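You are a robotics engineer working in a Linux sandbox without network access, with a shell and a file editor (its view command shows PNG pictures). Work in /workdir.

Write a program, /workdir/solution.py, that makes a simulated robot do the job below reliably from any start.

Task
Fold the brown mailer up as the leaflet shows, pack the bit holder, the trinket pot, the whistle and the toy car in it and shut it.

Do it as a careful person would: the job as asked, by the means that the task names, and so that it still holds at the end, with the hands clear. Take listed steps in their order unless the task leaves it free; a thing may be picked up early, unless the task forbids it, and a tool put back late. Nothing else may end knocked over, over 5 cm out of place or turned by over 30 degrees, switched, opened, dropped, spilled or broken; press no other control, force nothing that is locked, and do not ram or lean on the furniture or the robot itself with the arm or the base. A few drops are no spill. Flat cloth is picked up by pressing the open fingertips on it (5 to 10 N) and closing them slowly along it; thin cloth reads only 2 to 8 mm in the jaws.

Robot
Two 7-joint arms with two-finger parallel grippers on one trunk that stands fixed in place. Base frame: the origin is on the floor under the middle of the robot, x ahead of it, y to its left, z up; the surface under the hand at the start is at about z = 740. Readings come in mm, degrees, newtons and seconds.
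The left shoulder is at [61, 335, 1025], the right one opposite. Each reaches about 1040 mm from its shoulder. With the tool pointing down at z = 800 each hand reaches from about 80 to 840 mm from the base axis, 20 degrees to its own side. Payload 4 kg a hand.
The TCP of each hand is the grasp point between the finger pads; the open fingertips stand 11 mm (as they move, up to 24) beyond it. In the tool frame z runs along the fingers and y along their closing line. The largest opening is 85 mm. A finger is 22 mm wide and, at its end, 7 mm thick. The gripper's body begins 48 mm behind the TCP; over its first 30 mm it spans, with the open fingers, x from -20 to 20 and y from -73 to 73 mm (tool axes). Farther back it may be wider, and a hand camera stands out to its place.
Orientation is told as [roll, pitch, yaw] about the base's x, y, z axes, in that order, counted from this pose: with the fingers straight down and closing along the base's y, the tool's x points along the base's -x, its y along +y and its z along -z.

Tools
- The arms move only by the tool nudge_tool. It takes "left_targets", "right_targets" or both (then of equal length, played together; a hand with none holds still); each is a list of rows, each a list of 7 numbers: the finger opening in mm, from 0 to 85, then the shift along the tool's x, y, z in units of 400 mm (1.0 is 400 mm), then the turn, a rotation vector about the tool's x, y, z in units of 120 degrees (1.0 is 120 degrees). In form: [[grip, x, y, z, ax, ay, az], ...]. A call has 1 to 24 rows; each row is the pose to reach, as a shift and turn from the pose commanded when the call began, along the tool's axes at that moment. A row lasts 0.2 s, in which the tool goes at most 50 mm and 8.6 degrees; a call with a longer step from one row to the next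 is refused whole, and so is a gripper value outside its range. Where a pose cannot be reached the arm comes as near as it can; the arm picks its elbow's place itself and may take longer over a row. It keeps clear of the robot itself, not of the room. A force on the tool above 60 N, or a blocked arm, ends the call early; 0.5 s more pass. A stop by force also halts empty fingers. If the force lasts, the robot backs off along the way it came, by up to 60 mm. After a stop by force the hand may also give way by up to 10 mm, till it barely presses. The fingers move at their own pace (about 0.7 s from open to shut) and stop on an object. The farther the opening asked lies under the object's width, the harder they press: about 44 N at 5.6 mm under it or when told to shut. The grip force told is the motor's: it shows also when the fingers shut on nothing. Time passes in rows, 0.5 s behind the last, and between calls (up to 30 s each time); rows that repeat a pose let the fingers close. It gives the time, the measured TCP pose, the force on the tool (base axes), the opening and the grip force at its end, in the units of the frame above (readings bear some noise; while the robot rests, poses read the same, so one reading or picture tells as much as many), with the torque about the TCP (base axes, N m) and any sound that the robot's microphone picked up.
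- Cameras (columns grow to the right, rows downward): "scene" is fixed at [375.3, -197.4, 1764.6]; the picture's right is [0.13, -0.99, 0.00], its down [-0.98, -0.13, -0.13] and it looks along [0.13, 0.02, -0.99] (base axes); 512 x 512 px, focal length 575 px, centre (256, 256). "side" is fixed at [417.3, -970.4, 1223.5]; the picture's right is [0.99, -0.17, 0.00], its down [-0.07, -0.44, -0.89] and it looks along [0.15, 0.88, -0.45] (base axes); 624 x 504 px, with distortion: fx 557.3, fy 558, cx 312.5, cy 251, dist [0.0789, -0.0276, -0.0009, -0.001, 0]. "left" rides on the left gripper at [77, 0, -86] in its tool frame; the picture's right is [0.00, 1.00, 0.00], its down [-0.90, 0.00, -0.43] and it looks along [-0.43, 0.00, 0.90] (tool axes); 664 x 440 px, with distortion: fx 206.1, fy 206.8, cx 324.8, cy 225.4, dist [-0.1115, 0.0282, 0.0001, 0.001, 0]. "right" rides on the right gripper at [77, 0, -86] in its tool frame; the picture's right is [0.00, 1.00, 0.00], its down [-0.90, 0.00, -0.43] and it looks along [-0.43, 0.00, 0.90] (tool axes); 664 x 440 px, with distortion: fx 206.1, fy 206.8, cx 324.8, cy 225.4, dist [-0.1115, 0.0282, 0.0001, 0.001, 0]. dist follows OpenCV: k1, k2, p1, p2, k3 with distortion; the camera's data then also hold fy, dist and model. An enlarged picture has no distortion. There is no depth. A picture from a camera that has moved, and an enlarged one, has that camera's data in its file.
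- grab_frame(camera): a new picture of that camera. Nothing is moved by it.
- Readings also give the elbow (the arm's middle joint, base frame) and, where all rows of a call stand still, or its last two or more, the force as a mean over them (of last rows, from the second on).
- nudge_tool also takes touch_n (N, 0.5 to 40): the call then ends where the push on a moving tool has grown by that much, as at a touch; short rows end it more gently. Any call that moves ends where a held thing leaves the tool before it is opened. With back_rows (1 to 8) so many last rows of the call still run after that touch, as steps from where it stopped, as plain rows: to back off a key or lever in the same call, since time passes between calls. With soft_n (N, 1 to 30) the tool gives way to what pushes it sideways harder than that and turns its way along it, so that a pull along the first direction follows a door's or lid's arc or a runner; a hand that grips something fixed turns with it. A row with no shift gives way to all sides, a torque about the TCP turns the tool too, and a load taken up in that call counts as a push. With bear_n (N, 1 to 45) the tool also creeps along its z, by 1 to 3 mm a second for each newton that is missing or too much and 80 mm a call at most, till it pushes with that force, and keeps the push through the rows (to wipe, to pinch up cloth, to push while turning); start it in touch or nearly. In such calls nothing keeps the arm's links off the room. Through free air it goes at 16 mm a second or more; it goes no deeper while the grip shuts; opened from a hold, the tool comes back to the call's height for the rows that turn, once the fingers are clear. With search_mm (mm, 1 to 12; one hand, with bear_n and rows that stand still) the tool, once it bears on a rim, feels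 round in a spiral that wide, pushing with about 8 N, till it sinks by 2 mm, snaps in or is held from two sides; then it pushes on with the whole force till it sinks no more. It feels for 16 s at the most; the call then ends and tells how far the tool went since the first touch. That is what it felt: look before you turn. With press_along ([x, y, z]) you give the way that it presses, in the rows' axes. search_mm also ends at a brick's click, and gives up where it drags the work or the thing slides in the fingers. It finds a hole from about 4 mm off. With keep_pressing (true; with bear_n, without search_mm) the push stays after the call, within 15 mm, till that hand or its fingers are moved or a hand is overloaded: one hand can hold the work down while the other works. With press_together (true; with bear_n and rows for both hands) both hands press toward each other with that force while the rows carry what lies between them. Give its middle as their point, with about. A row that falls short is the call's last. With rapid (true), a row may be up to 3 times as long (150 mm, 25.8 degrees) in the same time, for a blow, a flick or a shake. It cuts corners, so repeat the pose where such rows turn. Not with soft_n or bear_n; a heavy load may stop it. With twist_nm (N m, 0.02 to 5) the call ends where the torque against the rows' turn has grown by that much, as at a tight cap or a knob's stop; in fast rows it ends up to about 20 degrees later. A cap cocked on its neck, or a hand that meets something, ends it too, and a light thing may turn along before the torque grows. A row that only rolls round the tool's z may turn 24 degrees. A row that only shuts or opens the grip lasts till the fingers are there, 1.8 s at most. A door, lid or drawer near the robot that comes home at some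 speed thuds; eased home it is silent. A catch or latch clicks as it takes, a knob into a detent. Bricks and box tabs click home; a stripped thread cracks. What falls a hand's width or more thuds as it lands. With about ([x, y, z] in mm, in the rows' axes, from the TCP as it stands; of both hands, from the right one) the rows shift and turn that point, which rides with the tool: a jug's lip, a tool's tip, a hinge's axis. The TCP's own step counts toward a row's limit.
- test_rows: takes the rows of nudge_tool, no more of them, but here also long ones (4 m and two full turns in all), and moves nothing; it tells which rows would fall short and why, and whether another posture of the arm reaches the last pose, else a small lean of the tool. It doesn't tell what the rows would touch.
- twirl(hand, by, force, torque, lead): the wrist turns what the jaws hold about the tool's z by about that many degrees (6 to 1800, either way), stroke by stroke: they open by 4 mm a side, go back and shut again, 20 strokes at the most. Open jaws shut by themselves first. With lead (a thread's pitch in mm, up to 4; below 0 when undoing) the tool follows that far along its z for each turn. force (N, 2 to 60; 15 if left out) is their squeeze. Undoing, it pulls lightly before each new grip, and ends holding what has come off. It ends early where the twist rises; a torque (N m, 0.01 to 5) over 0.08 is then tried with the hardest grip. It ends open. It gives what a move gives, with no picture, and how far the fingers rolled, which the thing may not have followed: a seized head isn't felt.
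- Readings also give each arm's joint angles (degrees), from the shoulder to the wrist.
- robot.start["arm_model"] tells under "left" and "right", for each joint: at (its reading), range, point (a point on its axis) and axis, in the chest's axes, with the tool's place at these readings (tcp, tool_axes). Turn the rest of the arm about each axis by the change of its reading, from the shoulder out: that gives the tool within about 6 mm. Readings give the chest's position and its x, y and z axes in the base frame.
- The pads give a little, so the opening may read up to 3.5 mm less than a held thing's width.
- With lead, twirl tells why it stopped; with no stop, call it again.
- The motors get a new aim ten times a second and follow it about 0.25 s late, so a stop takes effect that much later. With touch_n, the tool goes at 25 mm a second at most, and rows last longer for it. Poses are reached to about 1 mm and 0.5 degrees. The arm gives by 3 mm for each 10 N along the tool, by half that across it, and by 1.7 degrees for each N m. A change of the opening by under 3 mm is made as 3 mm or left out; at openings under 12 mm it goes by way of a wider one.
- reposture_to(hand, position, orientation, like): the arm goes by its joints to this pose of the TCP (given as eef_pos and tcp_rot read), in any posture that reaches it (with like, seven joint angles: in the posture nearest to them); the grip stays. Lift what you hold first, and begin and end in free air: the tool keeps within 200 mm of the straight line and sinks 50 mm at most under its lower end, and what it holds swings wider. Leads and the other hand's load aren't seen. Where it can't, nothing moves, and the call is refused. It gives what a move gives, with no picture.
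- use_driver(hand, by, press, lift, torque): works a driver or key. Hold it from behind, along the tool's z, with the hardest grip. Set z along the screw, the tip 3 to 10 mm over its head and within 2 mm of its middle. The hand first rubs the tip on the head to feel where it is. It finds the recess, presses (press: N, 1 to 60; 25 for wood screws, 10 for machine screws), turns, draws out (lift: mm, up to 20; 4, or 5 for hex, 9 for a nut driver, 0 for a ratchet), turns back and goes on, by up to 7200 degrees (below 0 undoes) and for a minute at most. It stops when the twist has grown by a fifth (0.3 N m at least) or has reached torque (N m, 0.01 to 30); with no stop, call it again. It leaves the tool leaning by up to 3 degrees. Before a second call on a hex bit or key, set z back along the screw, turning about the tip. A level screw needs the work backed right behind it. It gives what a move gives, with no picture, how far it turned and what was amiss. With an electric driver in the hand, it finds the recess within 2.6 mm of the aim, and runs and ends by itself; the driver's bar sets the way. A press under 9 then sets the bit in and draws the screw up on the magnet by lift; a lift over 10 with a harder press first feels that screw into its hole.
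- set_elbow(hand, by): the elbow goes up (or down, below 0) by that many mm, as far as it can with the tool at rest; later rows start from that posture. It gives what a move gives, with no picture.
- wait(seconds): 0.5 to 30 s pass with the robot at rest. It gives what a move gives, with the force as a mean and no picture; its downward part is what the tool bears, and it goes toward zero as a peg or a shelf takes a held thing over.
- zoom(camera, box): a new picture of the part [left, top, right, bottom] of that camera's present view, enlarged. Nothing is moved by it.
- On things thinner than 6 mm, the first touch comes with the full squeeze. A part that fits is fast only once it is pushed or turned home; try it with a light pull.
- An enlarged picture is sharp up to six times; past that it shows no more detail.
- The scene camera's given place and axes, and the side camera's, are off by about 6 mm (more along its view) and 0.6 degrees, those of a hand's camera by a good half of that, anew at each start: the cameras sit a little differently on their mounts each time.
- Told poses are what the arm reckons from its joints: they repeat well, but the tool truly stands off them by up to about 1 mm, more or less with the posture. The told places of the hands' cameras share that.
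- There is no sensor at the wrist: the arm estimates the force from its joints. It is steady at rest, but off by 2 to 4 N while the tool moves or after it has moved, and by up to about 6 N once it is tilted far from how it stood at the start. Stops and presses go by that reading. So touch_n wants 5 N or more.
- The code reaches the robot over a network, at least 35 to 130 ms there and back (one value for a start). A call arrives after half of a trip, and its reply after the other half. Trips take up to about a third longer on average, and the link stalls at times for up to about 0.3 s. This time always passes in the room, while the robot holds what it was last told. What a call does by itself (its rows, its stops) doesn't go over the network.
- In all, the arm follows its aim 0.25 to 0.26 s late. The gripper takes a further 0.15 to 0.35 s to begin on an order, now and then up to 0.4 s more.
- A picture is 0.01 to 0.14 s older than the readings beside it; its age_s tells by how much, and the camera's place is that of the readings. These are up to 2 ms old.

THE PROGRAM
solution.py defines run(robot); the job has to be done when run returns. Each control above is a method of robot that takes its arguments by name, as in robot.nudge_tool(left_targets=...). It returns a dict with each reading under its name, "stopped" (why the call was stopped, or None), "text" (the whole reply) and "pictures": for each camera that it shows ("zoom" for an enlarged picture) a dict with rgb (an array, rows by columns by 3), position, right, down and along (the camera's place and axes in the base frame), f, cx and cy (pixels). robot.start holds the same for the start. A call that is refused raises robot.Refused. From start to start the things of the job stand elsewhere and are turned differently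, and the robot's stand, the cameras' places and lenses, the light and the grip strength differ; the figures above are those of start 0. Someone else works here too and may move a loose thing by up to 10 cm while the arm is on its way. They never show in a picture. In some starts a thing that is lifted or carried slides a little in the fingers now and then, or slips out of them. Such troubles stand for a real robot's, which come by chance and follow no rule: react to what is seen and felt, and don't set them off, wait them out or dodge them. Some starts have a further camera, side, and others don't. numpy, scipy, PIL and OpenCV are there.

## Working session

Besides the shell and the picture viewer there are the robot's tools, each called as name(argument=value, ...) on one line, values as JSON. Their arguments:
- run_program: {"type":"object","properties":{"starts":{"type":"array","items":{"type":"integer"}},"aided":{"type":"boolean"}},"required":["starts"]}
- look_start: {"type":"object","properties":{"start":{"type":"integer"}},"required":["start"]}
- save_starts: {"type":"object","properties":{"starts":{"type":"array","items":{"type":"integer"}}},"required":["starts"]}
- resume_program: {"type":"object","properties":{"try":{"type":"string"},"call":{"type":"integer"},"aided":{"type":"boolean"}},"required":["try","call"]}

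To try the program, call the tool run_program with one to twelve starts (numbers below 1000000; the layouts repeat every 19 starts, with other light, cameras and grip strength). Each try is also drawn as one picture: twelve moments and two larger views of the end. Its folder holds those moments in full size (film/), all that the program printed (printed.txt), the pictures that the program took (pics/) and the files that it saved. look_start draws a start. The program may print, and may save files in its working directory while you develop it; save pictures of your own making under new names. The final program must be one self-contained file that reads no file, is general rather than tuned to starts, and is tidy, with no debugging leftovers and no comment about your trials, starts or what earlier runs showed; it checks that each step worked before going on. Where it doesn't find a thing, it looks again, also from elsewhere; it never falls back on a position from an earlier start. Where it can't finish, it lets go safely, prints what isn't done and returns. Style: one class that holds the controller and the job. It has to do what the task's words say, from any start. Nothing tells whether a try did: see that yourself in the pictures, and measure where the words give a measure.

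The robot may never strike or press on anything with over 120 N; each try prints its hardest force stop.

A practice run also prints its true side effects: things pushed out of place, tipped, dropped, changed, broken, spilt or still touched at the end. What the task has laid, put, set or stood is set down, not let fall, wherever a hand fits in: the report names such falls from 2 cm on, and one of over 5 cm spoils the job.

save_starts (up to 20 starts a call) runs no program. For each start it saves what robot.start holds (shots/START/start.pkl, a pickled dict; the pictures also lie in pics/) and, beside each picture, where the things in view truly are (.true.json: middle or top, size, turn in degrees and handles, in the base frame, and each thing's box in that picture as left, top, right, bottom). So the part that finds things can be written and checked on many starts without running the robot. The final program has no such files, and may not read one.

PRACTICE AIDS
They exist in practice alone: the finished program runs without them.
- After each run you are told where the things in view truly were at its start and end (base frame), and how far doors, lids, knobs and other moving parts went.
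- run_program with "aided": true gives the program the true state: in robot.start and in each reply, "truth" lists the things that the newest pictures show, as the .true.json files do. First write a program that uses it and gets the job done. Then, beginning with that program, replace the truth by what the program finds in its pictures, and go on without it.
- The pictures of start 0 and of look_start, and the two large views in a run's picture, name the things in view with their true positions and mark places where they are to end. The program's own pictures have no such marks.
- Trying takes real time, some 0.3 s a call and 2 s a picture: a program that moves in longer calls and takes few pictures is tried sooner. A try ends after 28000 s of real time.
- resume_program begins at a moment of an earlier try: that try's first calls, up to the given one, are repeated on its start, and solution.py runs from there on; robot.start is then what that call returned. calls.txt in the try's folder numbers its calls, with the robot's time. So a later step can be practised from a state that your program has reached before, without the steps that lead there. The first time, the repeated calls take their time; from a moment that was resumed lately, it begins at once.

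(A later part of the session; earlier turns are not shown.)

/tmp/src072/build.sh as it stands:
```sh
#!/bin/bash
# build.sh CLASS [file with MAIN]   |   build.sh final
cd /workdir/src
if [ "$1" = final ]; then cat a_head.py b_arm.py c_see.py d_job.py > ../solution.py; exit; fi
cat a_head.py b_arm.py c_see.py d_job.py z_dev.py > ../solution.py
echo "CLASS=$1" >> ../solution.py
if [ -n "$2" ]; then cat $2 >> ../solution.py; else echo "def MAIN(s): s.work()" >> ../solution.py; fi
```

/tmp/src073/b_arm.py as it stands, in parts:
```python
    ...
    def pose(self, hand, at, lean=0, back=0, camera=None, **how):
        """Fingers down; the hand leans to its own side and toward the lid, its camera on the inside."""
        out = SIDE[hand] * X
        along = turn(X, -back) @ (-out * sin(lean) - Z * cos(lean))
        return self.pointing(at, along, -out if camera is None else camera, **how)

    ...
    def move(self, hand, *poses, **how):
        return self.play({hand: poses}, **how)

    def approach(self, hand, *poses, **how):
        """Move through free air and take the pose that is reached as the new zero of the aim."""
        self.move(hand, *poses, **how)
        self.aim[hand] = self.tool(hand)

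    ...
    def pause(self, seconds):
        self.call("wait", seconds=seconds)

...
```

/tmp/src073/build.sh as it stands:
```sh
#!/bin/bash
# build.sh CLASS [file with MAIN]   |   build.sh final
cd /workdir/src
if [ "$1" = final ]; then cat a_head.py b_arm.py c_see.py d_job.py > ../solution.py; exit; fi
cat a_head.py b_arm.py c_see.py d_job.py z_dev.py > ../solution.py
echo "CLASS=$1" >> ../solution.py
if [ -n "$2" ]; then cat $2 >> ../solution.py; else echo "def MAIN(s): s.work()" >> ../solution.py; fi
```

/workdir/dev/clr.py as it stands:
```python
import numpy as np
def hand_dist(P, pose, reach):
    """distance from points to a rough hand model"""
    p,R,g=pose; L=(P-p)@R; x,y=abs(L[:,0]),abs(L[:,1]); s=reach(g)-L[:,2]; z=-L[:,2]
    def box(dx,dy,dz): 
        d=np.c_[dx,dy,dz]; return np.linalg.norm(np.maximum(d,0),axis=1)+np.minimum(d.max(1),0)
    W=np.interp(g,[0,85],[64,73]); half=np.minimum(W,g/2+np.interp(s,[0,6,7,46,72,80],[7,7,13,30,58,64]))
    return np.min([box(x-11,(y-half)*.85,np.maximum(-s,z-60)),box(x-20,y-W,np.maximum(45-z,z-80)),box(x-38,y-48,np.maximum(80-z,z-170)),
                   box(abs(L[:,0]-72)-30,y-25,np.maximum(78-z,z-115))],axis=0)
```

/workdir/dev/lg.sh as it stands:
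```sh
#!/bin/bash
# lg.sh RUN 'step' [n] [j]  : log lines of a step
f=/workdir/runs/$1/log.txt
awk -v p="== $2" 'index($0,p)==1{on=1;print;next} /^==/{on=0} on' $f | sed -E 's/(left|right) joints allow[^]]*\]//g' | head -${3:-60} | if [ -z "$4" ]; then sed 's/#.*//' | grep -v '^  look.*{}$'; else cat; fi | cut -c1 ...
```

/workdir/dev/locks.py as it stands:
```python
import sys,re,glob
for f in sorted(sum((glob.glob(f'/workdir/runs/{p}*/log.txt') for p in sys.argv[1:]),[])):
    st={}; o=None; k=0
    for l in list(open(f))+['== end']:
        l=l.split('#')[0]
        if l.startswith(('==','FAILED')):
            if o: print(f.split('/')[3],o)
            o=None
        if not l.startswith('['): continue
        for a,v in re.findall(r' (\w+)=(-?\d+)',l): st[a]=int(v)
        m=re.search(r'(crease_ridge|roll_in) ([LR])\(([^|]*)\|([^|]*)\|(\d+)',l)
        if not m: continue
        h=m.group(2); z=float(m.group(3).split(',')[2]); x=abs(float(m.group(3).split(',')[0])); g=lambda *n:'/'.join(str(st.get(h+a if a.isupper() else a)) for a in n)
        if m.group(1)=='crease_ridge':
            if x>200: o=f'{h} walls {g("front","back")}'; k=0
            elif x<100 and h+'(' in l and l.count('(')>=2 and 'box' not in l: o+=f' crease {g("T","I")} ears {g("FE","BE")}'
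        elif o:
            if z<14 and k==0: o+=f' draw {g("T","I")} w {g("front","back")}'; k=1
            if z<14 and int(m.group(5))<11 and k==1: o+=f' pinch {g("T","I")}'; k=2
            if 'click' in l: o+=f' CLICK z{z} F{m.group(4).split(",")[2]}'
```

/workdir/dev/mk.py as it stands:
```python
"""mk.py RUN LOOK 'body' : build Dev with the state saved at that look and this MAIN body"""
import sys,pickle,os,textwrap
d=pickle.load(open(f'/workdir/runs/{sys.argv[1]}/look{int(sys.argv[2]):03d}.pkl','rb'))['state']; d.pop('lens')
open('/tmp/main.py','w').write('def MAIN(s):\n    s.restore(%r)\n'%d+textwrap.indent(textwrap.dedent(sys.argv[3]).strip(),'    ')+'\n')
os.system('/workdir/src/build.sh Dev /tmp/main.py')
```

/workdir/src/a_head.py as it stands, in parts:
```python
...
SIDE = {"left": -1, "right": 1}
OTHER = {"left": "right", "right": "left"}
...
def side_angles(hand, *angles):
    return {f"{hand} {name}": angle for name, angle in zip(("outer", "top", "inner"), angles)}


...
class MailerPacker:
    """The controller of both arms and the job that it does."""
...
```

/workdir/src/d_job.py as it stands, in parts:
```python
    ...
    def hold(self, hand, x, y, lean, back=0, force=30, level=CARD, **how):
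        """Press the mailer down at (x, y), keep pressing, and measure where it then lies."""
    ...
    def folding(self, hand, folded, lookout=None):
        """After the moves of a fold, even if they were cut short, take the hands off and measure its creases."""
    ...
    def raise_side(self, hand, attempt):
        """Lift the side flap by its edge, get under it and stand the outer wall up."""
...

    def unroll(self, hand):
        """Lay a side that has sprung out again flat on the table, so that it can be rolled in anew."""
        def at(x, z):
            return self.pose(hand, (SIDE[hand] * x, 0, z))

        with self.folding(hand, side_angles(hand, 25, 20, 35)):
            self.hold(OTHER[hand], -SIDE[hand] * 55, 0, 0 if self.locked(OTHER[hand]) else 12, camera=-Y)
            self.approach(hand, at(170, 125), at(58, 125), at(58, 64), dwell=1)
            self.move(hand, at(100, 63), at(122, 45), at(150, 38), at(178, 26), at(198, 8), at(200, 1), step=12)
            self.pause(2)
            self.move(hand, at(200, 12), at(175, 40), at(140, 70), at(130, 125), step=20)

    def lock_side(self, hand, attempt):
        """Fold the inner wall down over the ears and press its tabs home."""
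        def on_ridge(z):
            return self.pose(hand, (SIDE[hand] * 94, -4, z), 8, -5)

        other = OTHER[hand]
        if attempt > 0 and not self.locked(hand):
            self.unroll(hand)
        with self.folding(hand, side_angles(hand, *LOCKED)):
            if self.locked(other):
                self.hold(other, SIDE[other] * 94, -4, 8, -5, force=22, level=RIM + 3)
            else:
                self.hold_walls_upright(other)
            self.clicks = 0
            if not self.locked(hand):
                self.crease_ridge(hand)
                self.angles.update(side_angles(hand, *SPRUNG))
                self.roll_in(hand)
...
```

```bash
cd /workdir; dev/lg.sh 074_start46 'locking the left' 70; cat /tmp/main.py | cut -c1-200 | tail -20
```

```text
== locking the left inner wall call 261
[262] 412 hold_walls_upright R(104.6,1.0,134.1|-3,-1,0|85) RBE=75 
  look 41 q [0.61] [467.9, -137.8, -90.1] err [0.8, -0.1, -0.1] {} 1.2s
[265] 415 hold_walls_upright R(103.6,-1.1,68.6|-2,-1,2|85)  
[266] 416 hold_walls_upright R(104.1,-0.4,61.7|-0,-0,3|85)  
[267] 417 hold_walls_upright R(104.1,-0.6,59.4|-1,-1,4|69) back=76 front=78 RBE=76 RO=45 
[268] 418 hold_walls_upright R(103.5,-0.5,57.1|-1,-2,2|57) back=78 front=82 RBE=75 RFE=76 RO=38 
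[269] 419 hold_walls_upright R(103.3,-0.4,56.1|-1,-2,5|54) back=80 front=83 RBE=76 RFE=77 RO=36 
  look 42 q [0.51] [468.1, -137.5, -90.2] err [0.5, 0.1, -0.2] {front=84/83, back=81/80, lid=-18/-16} 1.3s
[272] 422 hold_walls_upright R(103.7,0.2,55.5|-0,-3,8|54) front=84 RO=35 
  look 43 q [0.52] [468.1, -137.4, -90.1] err [0.4, 0.1, -0.1] {front=85/84, back=82/80, lid=-18/-16} 2.0s
[275] 425 crease_ridge L(-215.2,-4.4,50.2|-2,0,3|0) LO=43 RO=34 
[276] 430 crease_ridge L(-91.0,-3.6,61.9|-7,-5,24|0) LBE=101 LFE=108 LO=92 LT=71 LI=27 RBE=77 RFE=78 RO=37 box=(468,-139,-90,0) 
[277] 433 crease_ridge L(-91.0,-3.5,61.7|-7,-5,24|0) R(104.6,-0.3,54.9|-0,-2,7|54) LBE=100 LFE=107 LT=73 LI=26 
[278] 434 crease_ridge L(-169.7,-4.3,80.3|-0,0,0|0) LFE=82 LO=51 LT=39 LI=30 RO=36 
[279] 438 roll_in L(-179.5,-4.3,76.8|-2,-0,-1|60) LO=50 
[280] 441 roll_in L(-84.6,-4.5,55.0|-1,-3,3|60) LBE=89 LFE=89 LO=88 LT=60 LI=47 
[281] 443 roll_in L(-84.8,-4.2,53.4|-1,-3,3|48) LBE=88 LFE=88 LO=82 LT=64 LI=50 
[282] 446 roll_in L(-85.3,-4.6,12.1|0,-1,3|33) LBE=89 LFE=89 LO=88 LT=72 LI=85 
[283] 450 roll_in L(-94.3,-5.0,12.3|-1,-0,1|12) LBE=90 LFE=90 LO=90 LT=67 LI=110 RBE=76 RFE=79 RO=37 box=(468,-137,-90,0) stopped in row 13 (left hand): the held thing left the tool; the commanded pose is now the measured one 
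[284] 451 roll_in L(-93.9,-4.0,12.5|-2,-1,2|12) LI=109 RBE=77 
[285] 453 roll_in L(-94.3,-3.7,12.5|-3,0,1|9) LT=68 LI=112 RFE=80 RO=38 box=(468,-138,-90,0) 
[286] 456 roll_in L(-94.3,-2.2,4.6|-5,-1,19|9) LT=69 LI=111 
[287] 457 roll_in L(-94.2,-4.0,5.1|-2,1,1|9) box=(467,-138,-90,0) 
[288] 458 roll_in L(-93.4,-3.7,7.4|-1,-0,0|41) LBE=89 LFE=89 LO=89 LT=62 LI=100 RO=39 
[289] 460 roll_in L(-94.8,-3.7,30.0|-1,-1,-1|85) LBE=88 LO=84 LT=50 LI=80 box=(468,-137,-90,0) 
[290] 462 roll_in L(-116.4,-3.7,110.5|-1,-1,-0|85) LFE=82 LO=51 LT=41 LI=65 RFE=79 
[291] 462 retire L(-116.6,-4.0,145.0|-2,-1,-0|85)  
[292] 465 retire L(-200.3,-14.4,165.1|-0,1,1|0) back=83 
  look 44 q [0.62] [467.5, -137.5, -90.0] err [0.5, -0.5, 0.0] {LO=50, LT=61/41, LI=42, front=84/84, back=83/83, lid=-17/-16} 1.8s
[295] 468 retire R(104.0,-0.1,142.5|-1,-1,-1|54) RBE=76 RFE=75 RO=40 
[296] 470 retire R(199.5,-14.8,165.0|-1,-0,-0|0) LFE=77 
  look 45 q [0.63] [467.7, -137.8, -90.0] err [0.8, -0.3, 0.0] {LO=49/51, LT=63/41, LI=43/65, front=78, back=78, RO=39/40, lid=-17} 4.6s
FAILED locking the left inner wall
[299] 476 hold_walls_upright R(104.2,0.4,135.2|-0,-2,1|85) back=77 
  look 46 q [0.64] [467.4, -137.4, -90.0] err [0.4, -0.6, 0.0] {} 1.2s
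[302] 479 hold_walls_upright R(103.4,-0.6,68.5|-1,-1,1|85) front=77 
[303] 480 hold_walls_upright R(103.3,-0.4,60.9|-1,-1,2|85)  
[304] 481 hold_walls_upright R(103.4,-0.6,59.2|-1,0,2|71) back=80 front=80 RO=38 
[305] 482 hold_walls_upright R(103.0,-1.0,57.0|-2,-1,5|58) back=81 front=86 RFE=76 RO=28 
[306] 484 hold_walls_upright R(103.3,-1.2,55.8|-2,-1,7|54) back=83 front=87 RBE=75 RO=21 
  look 47 q [0.54] [467.9, -137.6, -90.0] err [0.6, -0.1, 0.0] {front=88/87, back=84/83, lid=-17/-16} 1.2s
[309] 489 roll_in L(-180.0,-5.0,76.4|-2,0,2|61) LFE=84 LO=44 RO=20 RI=28 
[310] 492 roll_in L(-86.6,-4.7,58.4|-6,-2,11|62) LBE=81 LFE=85 LO=51 LT=48 LI=69 
[311] 493 roll_in L(-87.5,-2.6,58.8|-7,-3,14|50) LBE=86 LO=52 LT=55 LI=62 RBE=77 RFE=78 RO=22 box=(469,-139,-90,0) 
[312] 497 roll_in L(-86.4,-4.0,11.0|-1,0,2|33) back=77 front=77 LBE=74 LFE=60 LO=12 LT=80 LI=2 RBE=76 RFE=75 RO=33 box=(459,-192,-93,0) 
[313] 502 roll_in L(-93.7,-4.1,11.0|-1,-2,0|12) back=74 LO=8 LT=75 LI=3 RBE=75 RO=34 box=(466,-200,-90,0) 
[314] 504 roll_in L(-95.3,-4.3,11.2|-1,-2,0|3) LO=7 LT=78 LI=6 box=(465,-199,-90,0) 
[315] 507 roll_in L(-94.6,-2.7,4.0|-3,-5,20|4) front=78 LO=1 LT=80 LI=9 box=(463,-200,-92,1) 
[316] 508 roll_in L(-96.0,-4.2,5.5|-3,-2,5|3) front=77 LT=81 box=(464,-199,-91,0) 
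[317] 510 roll_in L(-95.7,-4.6,5.9|-2,-2,3|40) back=73 front=76 LFE=68 LO=2 LT=72 LI=6 box=(463,-206,-89,0) 
[318] 512 roll_in L(-97.2,-4.3,28.6|-2,-1,-1|85) LO=15 
[319] 513 roll_in L(-117.6,-3.9,109.0|-1,-1,-1|85)  
[320] 514 retire L(-117.8,-3.7,145.3|-1,0,-1|85)  
[321] 517 retire L(-199.4,-15.3,164.5|-0,-1,0|0)  
  look 48 q [0.12, 0.41] [462.4, -206.8, -89.0] err [0.8, -0.6, -0.0] {LO=49, LT=22, LI=29, front=91/76, back=82/73, lid=-12/-16} 5.1s
[326] 524 retire L(-200.2,-14.1,165.3|-3,0,1|0)  
[327] 525 retire R(34.2,3.2,146.4|-2,0,-1|56)  
[328] 526 retire R(200.1,-14.1,164.3|-4,0,0|0)  
  look 49 q [0.56] [462.4, -206.7, -88.9] err [0.7, -0.7, 0.1] {LO=34, LT=22/72, LI=34/6, front=78, back=73, RO=33/34, lid=-16} 5.0s
FAILED locking the left inner wall
[331] 532 hold_walls_upright R(104.4,0.5,133.7|-1,-1,2|85)  
  look 50 q [0.54] [462.6, -206.6, -89.0] err [0.6, -0.4, -0.0] {} 1.0s
[334] 535 hold_walls_upright R(104.0,-0.9,68.9|-1,-1,2|85)  
[335] 536 hold_walls_upright R(104.1,-0.9,61.1|-1,-1,3|85)  
[336] 537 hold_walls_upright R(104.0,-0.3,59.3|-1,-1,3|72) back=78 front=80 RFE=74 
[337] 539 hold_walls_upright R(104.1,-0.5,56.9|-1,-1,5|58) front=86 RFE=75 RO=26 
[338] 540 hold_walls_upright R(104.1,-0.8,55.9|-1,-2,6|55) back=80 front=87 RFE=74 RO=20 
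  look 51 q [0.5] [463.1, -206.5, -88.7] err [0.5, 0.1, 0.3] {front=88/87, back=81/80, lid=-18/-16} 2.6s
[341] 545 crease_ridge L(-214.6,-4.9,50.0|-3,1,4|0) LO=13 RFE=75 
def MAIN(s):
    s.restore({'place': [468.11, -137.43, -90.13], 'angles': {'base': 0.0, 'front': 84.7, 'back': 81.8, 'lid': -17.8, 'tuck': 0.0, 'left wing': 0.0, 'left back ear': 77.0, 'left front ear': 74.8, 'lef
    s.grip={'left':5.,'right':55.}; h='left'
    def at(x, z, opening, lean=0): return s.pose(h, (-(x + opening / 2), -4, z), lean, -10, camera=Y, opening=opening)
    s.call('grab_frame',camera='right')
    s.move(h, at(88, 6, 14), dwell=3)
    s.move(h, at(88, 24, 14), dwell=1)
    s.move(h, at(95, 24, 0), dwell=4)
    for z in (10,4,-2,-6,-10,-14): s.move(h, at(95, z, 0), step=1.5)
    s.move(h, at(95, 8, 0))
    s.move(h, at(75, 7, 40), dwell=3)
    s.move(h, at(62, 15, 66), at(54, 30, 85), dwell=2)
```

```bash
cd /workdir; python3 dev/locks.py 071 072 073 074 075 076; cat runs/076_start46/log.txt | sed 's/#.*//' | cut -c1-200 | head -40
```

```text
071_start19 L walls 86/84 crease 81/32 ears 90/90 draw 98/62 w 86/84 pinch 71/110 CLICK z5.0 F17
071_start19 R walls 88/87 crease 82/97 ears 90/90 draw 98/58 w 88/87 pinch 81/99 CLICK z4.4 F21
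071_start27 L walls 83/83 crease 83/32 ears 94/95 draw 93/64 w 83/83 pinch 70/110 CLICK z4.6 F22
071_start27 R walls 87/87 crease 83/96 ears 90/90 draw 51/67 w 87/87
071_start27 R walls 88/88 crease 83/96 ears 90/90 draw 54/64 w 88/88
071_start29 L walls 85/83 crease 82/32 ears 90/90 draw 98/59 w 85/83 pinch 70/110 CLICK z4.6 F18
071_start29 R walls 88/87 crease 83/96 ears 90/90 draw 98/58 w 88/87 pinch 72/108 CLICK z4.7 F18
071_start32 L walls 84/85 crease 84/32 ears 90/90 draw 97/59 w 84/85 pinch 70/110 CLICK z4.6 F20
071_start32 R walls 87/88 crease 84/96 ears 90/90 draw 98/60 w 87/88 pinch 71/109 CLICK z5.7 F23
072_start19 L walls 85/84 crease 83/29 ears 90/90 draw 98/59 w 85/84 pinch 70/110 CLICK z5.2 F16
072_start19 R walls 88/88 crease 84/96 ears 90/90
072_start2 L walls 87/83 crease 83/31 ears 90/90 draw 93/65 w 87/83 pinch 70/110 CLICK z10.7 F29
072_start2 R walls 88/88
072_start27 L walls 92/88 crease 67/30 ears 90/90 draw 75/83 w 92/88 pinch 69/111
072_start27 L walls 91/88 crease 72/6 ears 74/75 draw 71/6 w 91/88 pinch 71/6
074_start36 L walls 83/81 crease 71/27 ears 107/104 draw 83/78 w 83/81 pinch 70/110
074_start36 R walls 86/86 crease 80/99 ears 90/90 draw 98/59 w 86/86 pinch 71/109 CLICK z8.0 F28
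074_start46 L walls 84/80 crease 73/26 ears 107/100 draw 72/85 w 84/80 pinch 68/112
074_start46 L walls 87/80 crease 72/7 ears 68/74 draw 129/48 w 87/80 pinch 110/69
074_start51 L walls 82/82 crease 77/26 ears 100/101 draw 86/72 w 82/82 pinch 70/110 CLICK z6.0 F24
074_start51 R walls 86/86 crease 81/98 ears 90/90 draw 98/60 w 86/86 pinch 71/109 CLICK z4.9 F22
074_start6 L walls 86/81 crease 78/29 ears 97/95 draw 79/79 w 86/81 pinch 69/111
074_start6 R walls 87/85 crease 80/99 ears 90/90 draw 98/59 w 87/85 pinch 71/109 CLICK z4.5 F21
075_start46 L walls 88/83 crease 41/67 ears 90/90
075_start46 L walls 89/84 crease 33/67 ears 90/90
075_start46 L walls 89/84 crease 32/67 ears 90/90
075_start46 L walls 87/85
[2] 458 MAIN L(-94.9,-3.5,6.5|-0,0,-0|15) LBE=90 LO=90 LT=66 LI=111 RBE=77 RFE=80 RW=5 RO=39 RT=7 RI=29 box=(468,-138,-90,0) 
[3] 459 MAIN L(-95.6,-3.0,24.9|-2,-0,-1|15) LT=65 LI=109 RFE=79 box=(468,-133,-90,5) 
[4] 462 MAIN L(-95.9,-4.0,23.1|-4,-1,1|12) LT=66 LI=114 RBE=78 RFE=80 RO=40 box=(468,-135,-90,5) 
[5] 464 MAIN L(-95.3,-4.0,10.3|-4,-0,2|9) LT=68 LI=112 box=(468,-137,-90,1) 
[6] 465 MAIN L(-95.1,-3.6,6.7|-3,-2,5|9) box=(468,-138,-90,0) 
[7] 467 MAIN L(-95.1,-3.6,6.7|-5,-5,17|9)  
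[8] 468 MAIN L(-94.9,-3.3,5.8|-6,-7,22|9)  
[9] 469 MAIN L(-94.9,-3.0,4.2|-7,-8,27|9) LT=69 LI=111 
[10] 470 MAIN L(-94.9,-3.0,4.0|-9,-10,33|9)  
[11] 471 MAIN L(-95.3,-4.2,7.6|-2,-1,-1|9) box=(467,-137,-90,1) 
[12] 472 MAIN L(-94.7,-4.0,7.8|-1,-1,1|41) LBE=89 LO=89 LT=62 LI=100 RFE=79 box=(467,-137,-90,0) 
[13] 474 MAIN L(-96.3,-3.0,30.9|-0,-0,-2|85) LBE=88 LO=84 LT=49 LI=82 box=(468,-137,-90,1) 
```

```bash
cd /workdir; cat runs/075_start46/log.txt | sed 's/#.*//' | cut -c1-190 | head -48
```

```text
[2] 458 MAIN L(-94.9,-3.6,6.5|0,0,-0|15) LBE=90 LFE=90 LO=90 LT=66 LI=111 RBE=77 RFE=80 RO=39 RT=7 RI=29 box=(468,-138,-90,0) 
[3] 459 MAIN L(-95.1,-3.3,21.0|-2,-1,-2|15) LT=65 LI=109 RFE=79 box=(468,-134,-90,4) 
[4] 461 MAIN L(-96.1,-3.7,19.2|-4,-0,1|10) LT=66 LI=114 RBE=78 RFE=80 RO=40 box=(468,-136,-90,3) 
[5] 464 MAIN L(-94.7,-3.5,9.1|-3,-0,2|9) LT=68 LI=112 box=(468,-138,-90,0) 
[6] 466 MAIN L(-94.9,-3.2,8.4|-7,-7,26|9)  
[7] 467 MAIN L(-94.9,-3.2,8.3|-2,-0,3|9)  
[8] 468 MAIN L(-94.7,-3.6,8.3|-1,0,2|40) LBE=89 LFE=89 LO=89 LT=62 LI=100 
[9] 470 MAIN L(-96.5,-3.8,31.0|-1,-1,1|85) LO=85 LT=51 LI=83 
[10] 472 MAIN L(-117.5,-4.1,110.7|-1,-1,-2|85) LFE=83 LO=51 LT=41 LI=67 RW=5 
[11] 472 retire L(-117.5,-3.5,145.2|-3,-1,-2|85) LFE=82 
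[12] 475 retire L(-200.0,-14.8,165.8|-1,-0,2|0) back=83 front=84 lid=-16 
[13] 476 retire R(103.9,-0.2,143.1|-1,-2,-0|54) RBE=76 RFE=75 
[14] 479 retire R(199.4,-15.6,164.6|-1,-0,1|0) LFE=77 
  look 1 q [0.63] [468.2, -138.4, -90.3] err [0.4, 0.2, -0.3] {LO=51/51, LT=49/41, LI=62/67, front=79, back=77, lid=-17} 2.8s
== lock call 16
[17] 483 hold_walls_upright R(104.1,1.1,135.6|0,-1,-0|85) back=77 
  look 2 q [0.65] [468.0, -138.2, -90.3] err [0.2, 0.0, -0.3] {} 0.7s
[20] 485 hold_walls_upright R(104.0,-1.0,68.2|-2,0,2|85) front=77 
[21] 486 hold_walls_upright R(104.4,-0.6,60.6|-2,-1,1|85)  
[22] 488 hold_walls_upright R(103.7,0.0,59.2|-3,-1,3|72) back=80 front=80 RFE=76 
[23] 490 hold_walls_upright R(103.7,-0.9,56.7|-1,-3,6|57) back=83 front=86 RO=29 RI=28 
[24] 491 hold_walls_upright R(103.6,-0.8,55.6|-1,-2,10|55) back=82 front=87 RO=23 
  look 3 q [0.55] [468.1, -138.2, -90.2] err [0.2, 0.1, -0.2] {front=88/87, back=84/82, lid=-17/-16} 2.2s
[27] 494 hold_walls_upright R(103.6,0.0,55.0|-1,-1,12|55) back=83 front=88 RO=20 
  look 4 q [0.56] [468.1, -138.3, -90.2] err [0.3, 0.1, -0.2] {front=88/88, back=84/83, lid=-17/-16} 1.8s
[30] 498 crease_ridge L(-215.1,-4.4,49.0|-2,2,3|0) LO=44 RO=17 
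[31] 503 crease_ridge L(-94.3,-3.6,50.0|-4,-0,5|0) LBE=90 LFE=90 LO=90 RBE=90 RFE=94 RO=30 box=(470,-154,-90,0) 
[32] 506 crease_ridge L(-94.2,-3.7,49.8|-4,0,5|0) R(104.2,0.4,52.7|-1,-0,7|56)  
[33] 508 crease_ridge L(-169.4,-4.7,80.3|-1,-1,1|0) front=92 LO=52 RBE=91 RO=31 
[34] 511 roll_in L(-147.9,-4.2,60.6|-2,-0,2|85) LBE=85 LFE=88 RBE=90 
[35] 513 roll_in L(-65.1,-4.9,62.9|-4,0,1|85) LBE=87 LFE=89 LO=66 
[36] 514 roll_in L(-68.1,-3.9,60.5|-2,1,0|74) LO=68 
[37] 516 roll_in L(-73.7,-4.8,57.2|-2,0,0|60) LBE=88 LO=69 
[38] 518 roll_in L(-79.5,-4.5,54.0|-2,-2,1|58) LBE=87 LO=65 LT=25 LI=90 
[39] 521 roll_in L(-81.8,-2.1,30.0|-2,-3,23|57) LO=62 LT=26 LI=93 box=(470,-155,-90,0) 
LETGO RuntimeError: the inner wall is caught in the jaws
[40] 523 let_go L(-81.9,-3.4,35.6|-2,-2,1|77) LBE=86 LO=52 LT=32 LI=67 
[41] 524 let_go L(-85.7,-18.2,90.2|-1,-0,0|77)  
[42] 526 let_go R(103.9,-0.6,119.5|-2,-1,-0|54) LBE=77 LFE=77 RBE=76 RFE=75 
[43] 527 retire L(-85.8,-18.2,145.3|-1,-0,-1|77)  
[44] 530 retire L(-200.2,-14.9,164.8|-1,0,2|0) back=77 front=77 
[45] 531 reposture L(-199.7,-15.1,164.8|-2,-1,0|0)  
[46] 533 retire R(200.4,-15.5,165.1|-1,1,-1|0)  
  look 5 q [0.7] [469.6, -155.2, -90.0] err [0.2, -0.4, 0.0] {LO=51/52, LT=40/32, LI=63/67, front=79, back=78, RO=30/31, lid=-17} 3.9s
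FAILED lock
[49] 538 retire L(-200.4,-14.6,165.4|-3,-1,2|0)  
[50] 539 hold_walls_upright R(103.7,1.1,134.3|-0,-1,0|85)  
  look 6 q [0.64] [469.4, -155.1, -89.9] err [0.1, -0.6, 0.1] {} 0.9s
```

```bash
cd /workdir; python3 - <<'E'
import re
p='src/d_job.py'; s=open(p).read()
old=s[s.index('    def unroll(self, hand):'):s.index('    def lock_side(')]
new='''    def unroll(self, hand):
        """Lay a side that has sprung out again flat on the table, so that it can be rolled in anew."""
        def at(x, z, lean=0):
            return self.pose(hand, (SIDE[hand] * x, 0, z), lean)

        with self.folding(hand, side_angles(hand, 25, 20, 35)):
            self.hold(OTHER[hand], -SIDE[hand] * 40, 0, 20)
            self.approach(hand, at(170, 125, 20), at(62, 125, 20), at(62, 64, 20), dwell=1)
            self.move(hand, at(100, 63, 10), at(122, 45), at(150, 38), at(178, 26), at(198, 8), at(200, 1), step=12)
            self.pause(2)
            self.move(hand, at(200, 12), at(175, 40), at(140, 70), at(130, 125), step=20)

'''
open(p,'w').write(s.replace(old,new))
E
python3 dev/mk.py 074_start46 43 "
s.grip={'left':5.,'right':55.}; h='left'
def at(x, z, opening, lean=0): return s.pose(h, (-(x + opening / 2), -4, z), lean, -10, camera=Y, opening=opening)
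s.move(h, at(75, 7, 40), dwell=3)
s.move(h, at(62, 15, 66), at(54, 30, 85), dwell=2)
s.approach(h, *[at(x, z, 85) for x, z in ((50, 55), (58, 80), (75, 110))], step=20)
s.retire('left','right')
s.angles.update(side_angles('left',*SPRUNG), front=78, back=77)
s.look()
s.log('== lock'); print(s.lock_side('left',1))
"; cat > /tmp/c1.py <<'E'
import sys; sys.path[:0]=['/workdir','/workdir/dev']
import numpy as np, solution as S
from clr import hand_dist
s=S.MailerPacker.__new__(S.MailerPacker); s.place=np.array([468,-138,-90.])
def pts(pose):
    p,R,g=pose; G=np.stack(np.meshgrid(np.arange(-45,110,5.),np.arange(-75,76,5.),np.arange(-180,30,5.)),-1).reshape(-1,3)@R.T+p
    return G[hand_dist(G,pose,S.finger_reach)<=0]
H=pts(s.pose('right',(40,0,9),20))
for a in ((62,125,20),(62,64,20),(100,63,10),(66,72,10)):
    print(a, hand_dist(H,s.pose('left',(-a[0],0,a[1]),a[2]),S.finger_reach).min())
E
python3 /tmp/c1.py
```

```text
(62, 125, 20) 35.41632907445094
(62, 64, 20) 17.808954970485992
(100, 63, 10) 13.08506329159639
(66, 72, 10) 12.071345339388373
```

```bash
cd /workdir; sed -i 's/at(100, 63, 10), at(122, 45), at(150, 38), at(178, 26), at(198, 8), at(200, 1), step=12)/at(100, 63, 20), at(122, 45, 15), at(150, 38, 8), at(178, 26), at(200, 1), step=12)/; s/self.move(hand, at(200, 12), at(175, 40), at(140, 70), at(130, 125), step=20)/self.move(hand, at(200, 12), at(175, 40), at(150, 70, 10), at(150, 125, 10), step=20)/' src/d_job.py; sed -i 's/for a in .*/for a in ((100,63,20),(122,45,15),(150,38,8),(178,26,0),(150,70,10),(150,125,10)):/' /tmp/c1.py; python3 /tmp/c1.py; src/build.sh Dev /tmp/main.py
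```

```text
(100, 63, 20) 38.20638234278514
(122, 45, 15) 39.5188988650923
(150, 38, 8) 46.437646910463464
(178, 26, 0) 57.5989978041232
(150, 70, 10) 62.111168835798466
(150, 125, 10) 92.24314140221527
```

resume_program(try="074_start46", call=287, aided=true)

```text
start 46: the program ran to its end; ended at 570 s after 70 calls; force stops 0; side effects: none; picture: runs/077_start46/film.png
truly, at the start (base frame, mm): brown mailer middle [390.0, -221.0, 741.0], turned -113.0 degrees; bit holder middle [332.0, 157.0, 753.0], turned -85.0 degrees; brown mailer inside top [393.0, -223.0, 743.0], turned -113.0 degrees; trinket pot middle [431.0, 146.0, 753.0], turned -78.0 degrees; whistle middle [379.0, 181.0, 752.0], turned -93.0 degrees; toy car middle [490.0, 174.0, 754.0], turned -82.0 degrees; brown mailer back wall middle [473.0, -257.0, 741.0], turned to -0.0 degrees (shut 90.0, open 0.0); brown mailer lid middle [555.0, -291.0, 741.0], turned to -0.0 degrees (shut 90.0, open 0.0); brown mailer right lid wing middle [514.0, -391.0, 741.0], turned to 0.0 degrees (shut 90.0, open 0.0); brown mailer right back ear middle [425.0, -369.0, 741.0], turned to 0.0 degrees (shut 90.0, open 0.0); brown mailer left lid wing middle [598.0, -192.0, 741.0], turned to 0.0 degrees (shut 90.0, open 0.0); brown mailer tuck flap middle [634.0, -324.0, 741.0], turned to -0.0 degrees (shut 90.0, open 0.0); brown mailer left back ear middle [519.0, -143.0, 741.0], turned to 0.0 degrees (shut 90.0, open 0.0); brown mailer right outer wall middle [340.0, -339.0, 741.0], turned to 0.0 degrees (shut 90.0, open 0.0); brown mailer left outer wall middle [439.0, -104.0, 741.0], turned to 0.0 degrees (shut 90.0, open 0.0); order tray middle [405.0, 165.0, 746.0], turned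 -88.0 degrees
truly, at the end (base frame, mm): brown mailer middle [467.0, -138.0, 741.0], turned -90.0 degrees; bit holder middle [332.0, 157.0, 753.0], turned -85.0 degrees; brown mailer inside top [471.0, -138.0, 743.0], turned -90.0 degrees; trinket pot middle [431.0, 146.0, 753.0], turned -78.0 degrees; whistle middle [379.0, 181.0, 752.0], turned -93.0 degrees; toy car middle [490.0, 174.0, 754.0], turned -82.0 degrees; brown mailer right inner wall middle [468.0, -298.0, 806.0], turned to 28.5 degrees (shut 90.0, open 0.0); brown mailer left inner wall middle [466.0, -25.0, 807.0], turned to 70.4 degrees (shut 90.0, open 0.0); brown mailer left wall top middle [466.0, -1.0, 789.0], turned to 29.8 degrees (shut 90.0, open 0.0); brown mailer right wall top middle [468.0, -286.0, 777.0], turned to 7.0 degrees (shut 90.0, open 0.0); brown mailer left lid wing middle [570.0, -29.0, 852.0], turned to 0.1 degrees (shut 90.0, open 0.0); brown mailer right lid wing middle [571.0, -245.0, 852.0], turned to 4.9 degrees (shut 90.0, open 0.0); brown mailer left outer wall middle [466.0, -20.0, 764.0], turned to 49.1 degrees (shut 90.0, open 0.0); brown mailer right front ear middle [426.0, -240.0, 774.0], turned to 74.5 degrees (shut 90.0, open 0.0); brown mailer left front ear middle [424.0, -37.0, 774.0], turned to 76.0 degrees (shut 90.0, open 0.0); brown mailer right outer wall middle [468.0, -260.0, 758.0], turned to 34.9 degrees (shut 90.0, open 0.0)
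truly, parts that move: brown mailer back wall turns from 90 (shut) to 0 (open) degrees: -0 at the start, -0 to 86.9 on the way, 84.5 at the end; brown mailer lid turns from 90 (shut) to 0 (open) degrees: -0 at the start, -16.2 to -0 on the way, -16.2 at the end; brown mailer right lid wing turns from 90 (shut) to 0 (open) degrees: 0 at the start, 0 to 4.9 on the way, 4.9 at the end; brown mailer right back ear turns from 90 (shut) to 0 (open) degrees: 0 at the start, 0 to 78 on the way, 75.5 at the end; brown mailer left lid wing turns from 90 (shut) to 0 (open) degrees: 0 at the start, 0 to 0.1 on the way, 0.1 at the end; brown mailer tuck flap turns from 90 (shut) to 0 (open) degrees: -0 at the start, -0 to -0 on the way, -0 at the end; brown mailer left back ear turns from 90 (shut) to 0 (open) degrees: 0 at the start, 0 to 89.9 on the way, 75.9 at the end; brown mailer right outer wall turns from 90 (shut) to 0 (open) degrees: 0 at the start, 0 to 40.2 on the way, 34.9 at the end
False
elbow 80 at 44 calls 68
```

```bash
cd /workdir; cat runs/077_start46/log.txt | sed 's/#.*//' | cut -c1-190 | tail -n +8
```

```text
  look 1 q [0.64] [467.4, -138.4, -89.9] err [0.4, -0.6, 0.1] {} 1.5s
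== lock
[10] 471 hold R(39.9,-0.9,124.6|0,1,1|0) back=77 front=77 LFE=77 
  look 2 q [0.68] [467.3, -138.4, -89.9] err [0.4, -0.7, 0.1] {} 1.2s
[13] 473 hold R(39.8,-0.1,80.9|-1,-1,0|0)  
[14] 474 hold R(40.0,0.8,9.1|-1,0,1|0) LBE=77 
[15] 476 hold R(40.6,1.3,5.7|-0,-5,30|0)  
[16] 477 hold R(40.6,1.3,5.7|0,-2,30|0)  
  look 3 q [0.73] [467.5, -138.5, -89.9] err [0.5, -0.5, 0.1] {} 1.2s
[19] 480 unroll L(-61.9,0.4,64.0|-0,-0,3|0)  
[20] 484 unroll L(-200.2,0.5,2.5|1,-1,3|0) LFE=75 LO=0 LT=0 LI=0 
[21] 487 unroll L(-200.2,0.4,2.5|1,0,3|0) R(40.4,1.2,5.7|0,-2,30|0)  
[22] 489 unroll L(-150.5,0.4,125.6|-1,-0,1|0) LI=19 
[23] 491 retire L(-199.2,-15.1,165.1|-2,-0,2|0)  
[24] 492 retire R(41.2,-0.2,131.8|-2,-0,-0|0) box=(467,-138,-90,0) 
[25] 494 retire R(198.3,-15.3,164.8|-2,-0,-0|0) LT=12 
  look 4 q [0.61] [467.0, -138.7, -90.0] err [0.7, 0.0, -0.0] {LO=13, LT=8/12, LI=24/19, front=78, back=77, lid=-17} 4.0s
[28] 500 hold_walls_upright R(105.0,-0.7,135.0|-1,-0,0|85)  
  look 5 q [0.61] [466.9, -138.6, -89.9] err [0.6, -0.1, 0.1] {} 0.9s
[31] 502 hold_walls_upright R(104.5,0.1,68.6|-1,-1,0|85)  
[32] 503 hold_walls_upright R(104.3,0.1,60.6|-0,0,1|85) RBE=75 
[33] 505 hold_walls_upright R(103.9,0.7,59.1|-1,-1,1|71) back=80 front=81 RFE=76 RO=38 
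[34] 507 hold_walls_upright R(103.6,0.7,57.0|-2,-2,4|59) back=83 front=86 RBE=76 RO=29 RI=28 
[35] 508 hold_walls_upright R(103.6,0.6,55.5|-1,-2,9|54) back=86 front=88 RO=22 
  look 6 q [0.59] [467.0, -138.6, -89.9] err [0.6, -0.0, 0.1] {front=89/88, back=87/86, lid=-17/-16} 1.9s
[38] 511 hold_walls_upright R(103.5,0.2,55.3|-1,-2,6|54) back=87 
  look 7 q [0.62] [467.0, -138.7, -89.8] err [0.7, 0.0, 0.2] {front=88/88, back=88/87, lid=-17/-16} 2.3s
[41] 515 hold_walls_upright R(103.3,-0.1,55.8|-2,-2,3|54) back=86 front=87 RFE=77 RO=25 
  look 8 q [0.58] [467.0, -138.9, -89.7] err [0.9, 0.0, 0.3] {front=86/84, back=87/86, lid=-17/-16} 2.2s
[44] 519 crease_ridge L(-215.5,-2.8,50.0|-2,2,1|0) front=84 LO=13 RFE=75 RO=29 
[45] 523 crease_ridge L(-88.7,-3.6,64.4|-4,-4,28|0) LBE=89 LO=87 LT=63 LI=31 RBE=77 RO=33 box=(467,-139,-89,0) 
[46] 526 crease_ridge L(-88.6,-3.6,64.3|-4,-4,28|0) R(102.7,0.7,56.6|-2,0,3|54) LT=64 LI=30 box=(467,-139,-90,0) 
[47] 528 crease_ridge L(-170.3,-4.5,79.6|0,-1,1|0) LBE=80 LO=41 LT=29 LI=33 box=(467,-139,-89,0) 
[48] 532 roll_in L(-180.1,-4.4,77.2|-2,-1,0|60) RFE=74 
[49] 535 roll_in L(-85.2,-4.9,56.2|-1,-1,4|61) LBE=88 LO=82 LT=43 LI=67 RFE=75 box=(466,-139,-89,0) 
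[50] 537 roll_in L(-83.6,-4.8,54.7|0,-1,3|48) LT=39 LI=74 RFE=74 
[51] 540 roll_in L(-83.7,-4.0,18.0|0,-2,12|33) LBE=89 LO=89 LT=44 LI=107 
[52] 547 roll_in L(-94.2,-4.4,12.4|-1,-0,-1|13) LBE=90 LO=90 LT=55 LI=120 box=(467,-138,-89,0) stopped in row 13 (left hand): the held thing left the tool; the commanded pose is now the meas
[53] 548 roll_in L(-94.1,-4.3,12.5|-1,-1,-1|13)  
[54] 549 roll_in L(-95.3,-4.3,11.9|-3,-0,0|9) LT=59 LI=121 RBE=78 box=(467,-139,-89,0) 
[55] 553 roll_in L(-95.0,-2.8,4.9|-7,-3,18|9) LT=61 LI=119 RO=34 
[56] 553 roll_in L(-94.9,-4.8,5.5|-3,1,0|9) box=(466,-139,-89,0) 
[57] 555 roll_in L(-95.0,-3.9,7.5|-1,0,0|41) LBE=89 LO=89 LT=52 LI=110 
[58] 557 roll_in L(-96.5,-3.5,29.8|-1,-0,-1|85) LO=84 LT=40 LI=88 RBE=77 box=(467,-138,-90,0) 
[59] 559 roll_in L(-117.3,-3.4,110.5|-2,-1,-1|85) LO=49 LT=30 LI=70 RBE=78 RO=35 
[60] 560 retire L(-117.6,-3.8,145.1|-2,-1,-1|85) back=84 
[61] 563 retire L(-200.0,-15.1,164.7|-1,-1,2|0) front=77 
[62] 564 reposture L(-200.1,-15.2,164.8|-2,-0,1|0)  
  look 9 q [0.66] [466.3, -138.5, -89.5] err [0.5, -0.7, 0.5] {LO=48, LT=39, LI=64/70, front=78/77, back=85/84, lid=-17/-16} 3.8s
[65] 569 retire R(103.5,0.9,145.1|-2,0,1|54) RBE=76 
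[66] 570 retire R(199.4,-14.8,164.9|-2,-1,-0|0) LBE=76 
  look 10 q [0.6] [466.6, -138.3, -89.4] err [0.3, -0.4, 0.6] {LO=48/49, LT=42/30, LI=61/70, front=78, back=78, lid=-17} 3.8s
```

```bash
cd /workdir; grep -h crease_ridge runs/07[1-4]*/log.txt | sed 's/#.*//' | grep -E ' [LR]\(-?(8|9)[0-9]\.' | grep -v ') [LR](' | cut -c1-150
```

```text
[269] 376 crease_ridge L(-91.9,-3.7,61.7|-5,-4,19|0) LBE=90 LFE=90 LO=90 LT=80 LI=32 RBE=78 RFE=79 RO=30 box=(497,-229,-93,0) 
[304] 431 crease_ridge R(91.1,-3.1,61.0|0,-5,27|0) RBE=90 RFE=90 RO=90 RT=84 RI=31 
[249] 366 crease_ridge L(-91.9,-3.9,61.4|-7,-7,24|0) LBE=94 LFE=94 LO=91 LT=82 RBE=76 RO=31 box=(428,-134,-91,0) 
[283] 422 crease_ridge R(91.5,-4.2,61.2|2,-5,31|0) RBE=90 RFE=90 RO=90 RT=84 RI=32 
[314] 491 crease_ridge R(95.4,-3.8,60.6|8,-6,30|0) RBE=88 RFE=88 RO=78 RT=97 RI=6 
[247] 349 crease_ridge L(-91.4,-3.9,61.2|-4,-5,20|0) LBE=90 LFE=90 LO=90 LT=81 RBE=78 RFE=79 box=(547,-27,-89,0) 
[282] 407 crease_ridge R(92.4,-3.9,60.9|5,-6,23|0) LI=96 RBE=90 RFE=90 RO=90 RT=83 RI=31 
[240] 358 crease_ridge L(-91.6,-3.7,61.2|-6,-7,26|0) LBE=90 LFE=90 LO=90 LT=83 box=(475,-58,-93,0) 
[274] 416 crease_ridge R(92.3,-4.2,60.8|4,-6,26|0) RBE=90 RFE=90 RO=90 RT=84 RI=32 
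[309] 482 crease_ridge L(-91.9,-4.0,61.7|-6,-7,21|0) LBE=90 LFE=90 LO=90 LT=82 RFE=76 RO=24 box=(497,-227,-93,0) 
[256] 403 crease_ridge L(-92.7,-3.3,61.2|-4,-6,23|0) LBE=90 LFE=90 LO=90 LT=80 
[313] 502 crease_ridge L(-92.3,-3.7,63.0|-10,-8,28|0) LBE=90 LFE=90 LO=90 LT=66 LI=31 RO=1 
[385] 631 crease_ridge L(-92.6,-4.6,48.2|-1,-2,2|0) LO=5 RBE=73 
[261] 420 crease_ridge L(-90.5,-2.8,61.4|-4,-4,19|0) LBE=104 LFE=107 LO=92 LT=70 LI=29 RBE=80 RFE=80 RO=41 box=(490,-265,-92,0) 
[299] 489 crease_ridge R(91.9,-3.9,61.1|-2,-6,29|0) RBE=90 RFE=90 RO=90 RT=84 RI=30 
[276] 430 crease_ridge L(-91.0,-3.6,61.9|-7,-5,24|0) LBE=101 LFE=108 LO=92 LT=71 LI=27 RBE=77 RFE=78 RO=37 box=(468,-139,-90,0) 
[342] 549 crease_ridge L(-92.6,-4.0,48.3|-3,-1,3|0) LO=14 LI=7 
[266] 446 crease_ridge L(-90.6,-4.3,61.4|-5,-7,26|0) LBE=101 LFE=100 LO=92 LT=76 LI=27 RBE=77 RFE=77 box=(501,-60,-93,0) 
[304] 516 crease_ridge R(92.2,-3.9,61.5|3,-5,24|0) RBE=90 RFE=90 RO=90 RT=83 RI=31 
[256] 418 crease_ridge L(-92.3,-3.9,62.2|-7,-6,24|0) LBE=94 LFE=97 LO=91 LT=68 LI=31 box=(515,-92,-92,0) 
[295] 492 crease_ridge R(92.5,-3.4,60.7|4,-5,25|0) RBE=90 RFE=90 RO=90 RT=83 RI=32 
```

```bash
cd /workdir; python3 - <<'E'
p='src/d_job.py'; s=open(p).read()
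s=s.replace("""            self.unroll(hand)
""","""            self.unroll(hand)
            self.raise_side(hand, attempt)
""")
open(p,'w').write(s)
E
src/build.sh Dev /tmp/main.py
```

```text
(no output)
```

resume_program(try="074_start46", call=287, aided=true)

```text
start 46: the program ran to its end; ended at 595 s after 86 calls; force stops 0; side effects: none; picture: runs/078_start46/film.png
truly, at the start (base frame, mm): brown mailer middle [390.0, -221.0, 741.0], turned -113.0 degrees; bit holder middle [332.0, 157.0, 753.0], turned -85.0 degrees; brown mailer inside top [393.0, -223.0, 743.0], turned -113.0 degrees; trinket pot middle [431.0, 146.0, 753.0], turned -78.0 degrees; whistle middle [379.0, 181.0, 752.0], turned -93.0 degrees; toy car middle [490.0, 174.0, 754.0], turned -82.0 degrees; brown mailer back wall middle [473.0, -257.0, 741.0], turned to -0.0 degrees (shut 90.0, open 0.0); brown mailer lid middle [555.0, -291.0, 741.0], turned to -0.0 degrees (shut 90.0, open 0.0); brown mailer right lid wing middle [514.0, -391.0, 741.0], turned to 0.0 degrees (shut 90.0, open 0.0); brown mailer right back ear middle [425.0, -369.0, 741.0], turned to 0.0 degrees (shut 90.0, open 0.0); brown mailer left lid wing middle [598.0, -192.0, 741.0], turned to 0.0 degrees (shut 90.0, open 0.0); brown mailer tuck flap middle [634.0, -324.0, 741.0], turned to -0.0 degrees (shut 90.0, open 0.0); brown mailer left back ear middle [519.0, -143.0, 741.0], turned to 0.0 degrees (shut 90.0, open 0.0); brown mailer right outer wall middle [340.0, -339.0, 741.0], turned to 0.0 degrees (shut 90.0, open 0.0); brown mailer left outer wall middle [439.0, -104.0, 741.0], turned to 0.0 degrees (shut 90.0, open 0.0); order tray middle [405.0, 165.0, 746.0], turned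 -88.0 degrees
truly, at the end (base frame, mm): brown mailer middle [482.0, -141.0, 741.0], turned -75.0 degrees; bit holder middle [341.0, 146.0, 753.0], turned -93.0 degrees; brown mailer inside top [486.0, -140.0, 743.0], turned -75.0 degrees; trinket pot middle [438.0, 120.0, 753.0], turned -86.0 degrees; whistle middle [392.0, 162.0, 752.0], turned -101.0 degrees; toy car middle [500.0, 139.0, 754.0], turned -90.0 degrees; brown mailer right inner wall middle [528.0, -314.0, 782.0], turned to 28.4 degrees (shut 90.0, open 0.0); brown mailer right wall top middle [523.0, -294.0, 758.0], turned to 6.9 degrees (shut 90.0, open 0.0); brown mailer right lid wing middle [619.0, -217.0, 848.0], turned to 4.9 degrees (shut 90.0, open 0.0); brown mailer left lid wing middle [564.0, -7.0, 847.0], turned to 0.1 degrees (shut 90.0, open 0.0); brown mailer left wall top middle [442.0, 11.0, 752.0], turned to 40.6 degrees (shut 90.0, open 0.0); brown mailer right front ear middle [462.0, -255.0, 777.0], turned to 69.6 degrees (shut 90.0, open 0.0); brown mailer left front ear middle [409.0, -55.0, 777.0], turned to 75.1 degrees (shut 90.0, open 0.0); brown mailer left inner wall middle [448.0, -14.0, 753.0], turned to 134.1 degrees (shut 90.0, open 0.0); brown mailer right back ear middle [552.0, -228.0, 776.0], turned to 75.2 degrees (shut 90.0, open 0.0); brown mailer left back ear middle [499.0, -34.0, 776.0], turned to 79.9 degrees (shut 90.0, open 0.0)
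truly, parts that move: brown mailer back wall turns from 90 (shut) to 0 (open) degrees: -0 at the start, -0 to 85.2 on the way, 72.2 at the end; brown mailer lid turns from 90 (shut) to 0 (open) degrees: -0 at the start, -16.7 to -0 on the way, -16.7 at the end; brown mailer right lid wing turns from 90 (shut) to 0 (open) degrees: 0 at the start, 0 to 4.9 on the way, 4.9 at the end; brown mailer right back ear turns from 90 (shut) to 0 (open) degrees: 0 at the start, 0 to 77.3 on the way, 75.2 at the end; brown mailer left lid wing turns from 90 (shut) to 0 (open) degrees: 0 at the start, 0 to 0.1 on the way, 0.1 at the end; brown mailer tuck flap turns from 90 (shut) to 0 (open) degrees: -0 at the start, -0 to -0 on the way, -0 at the end; brown mailer left back ear turns from 90 (shut) to 0 (open) degrees: 0 at the start, 0 to 89.6 on the way, 79.9 at the end; brown mailer right outer wall turns from 90 (shut) to 0 (open) degrees: 0 at the start, 0 to 40.2 on the way, 15.4 at the end
False
elbow 95 at 60 calls 84
```

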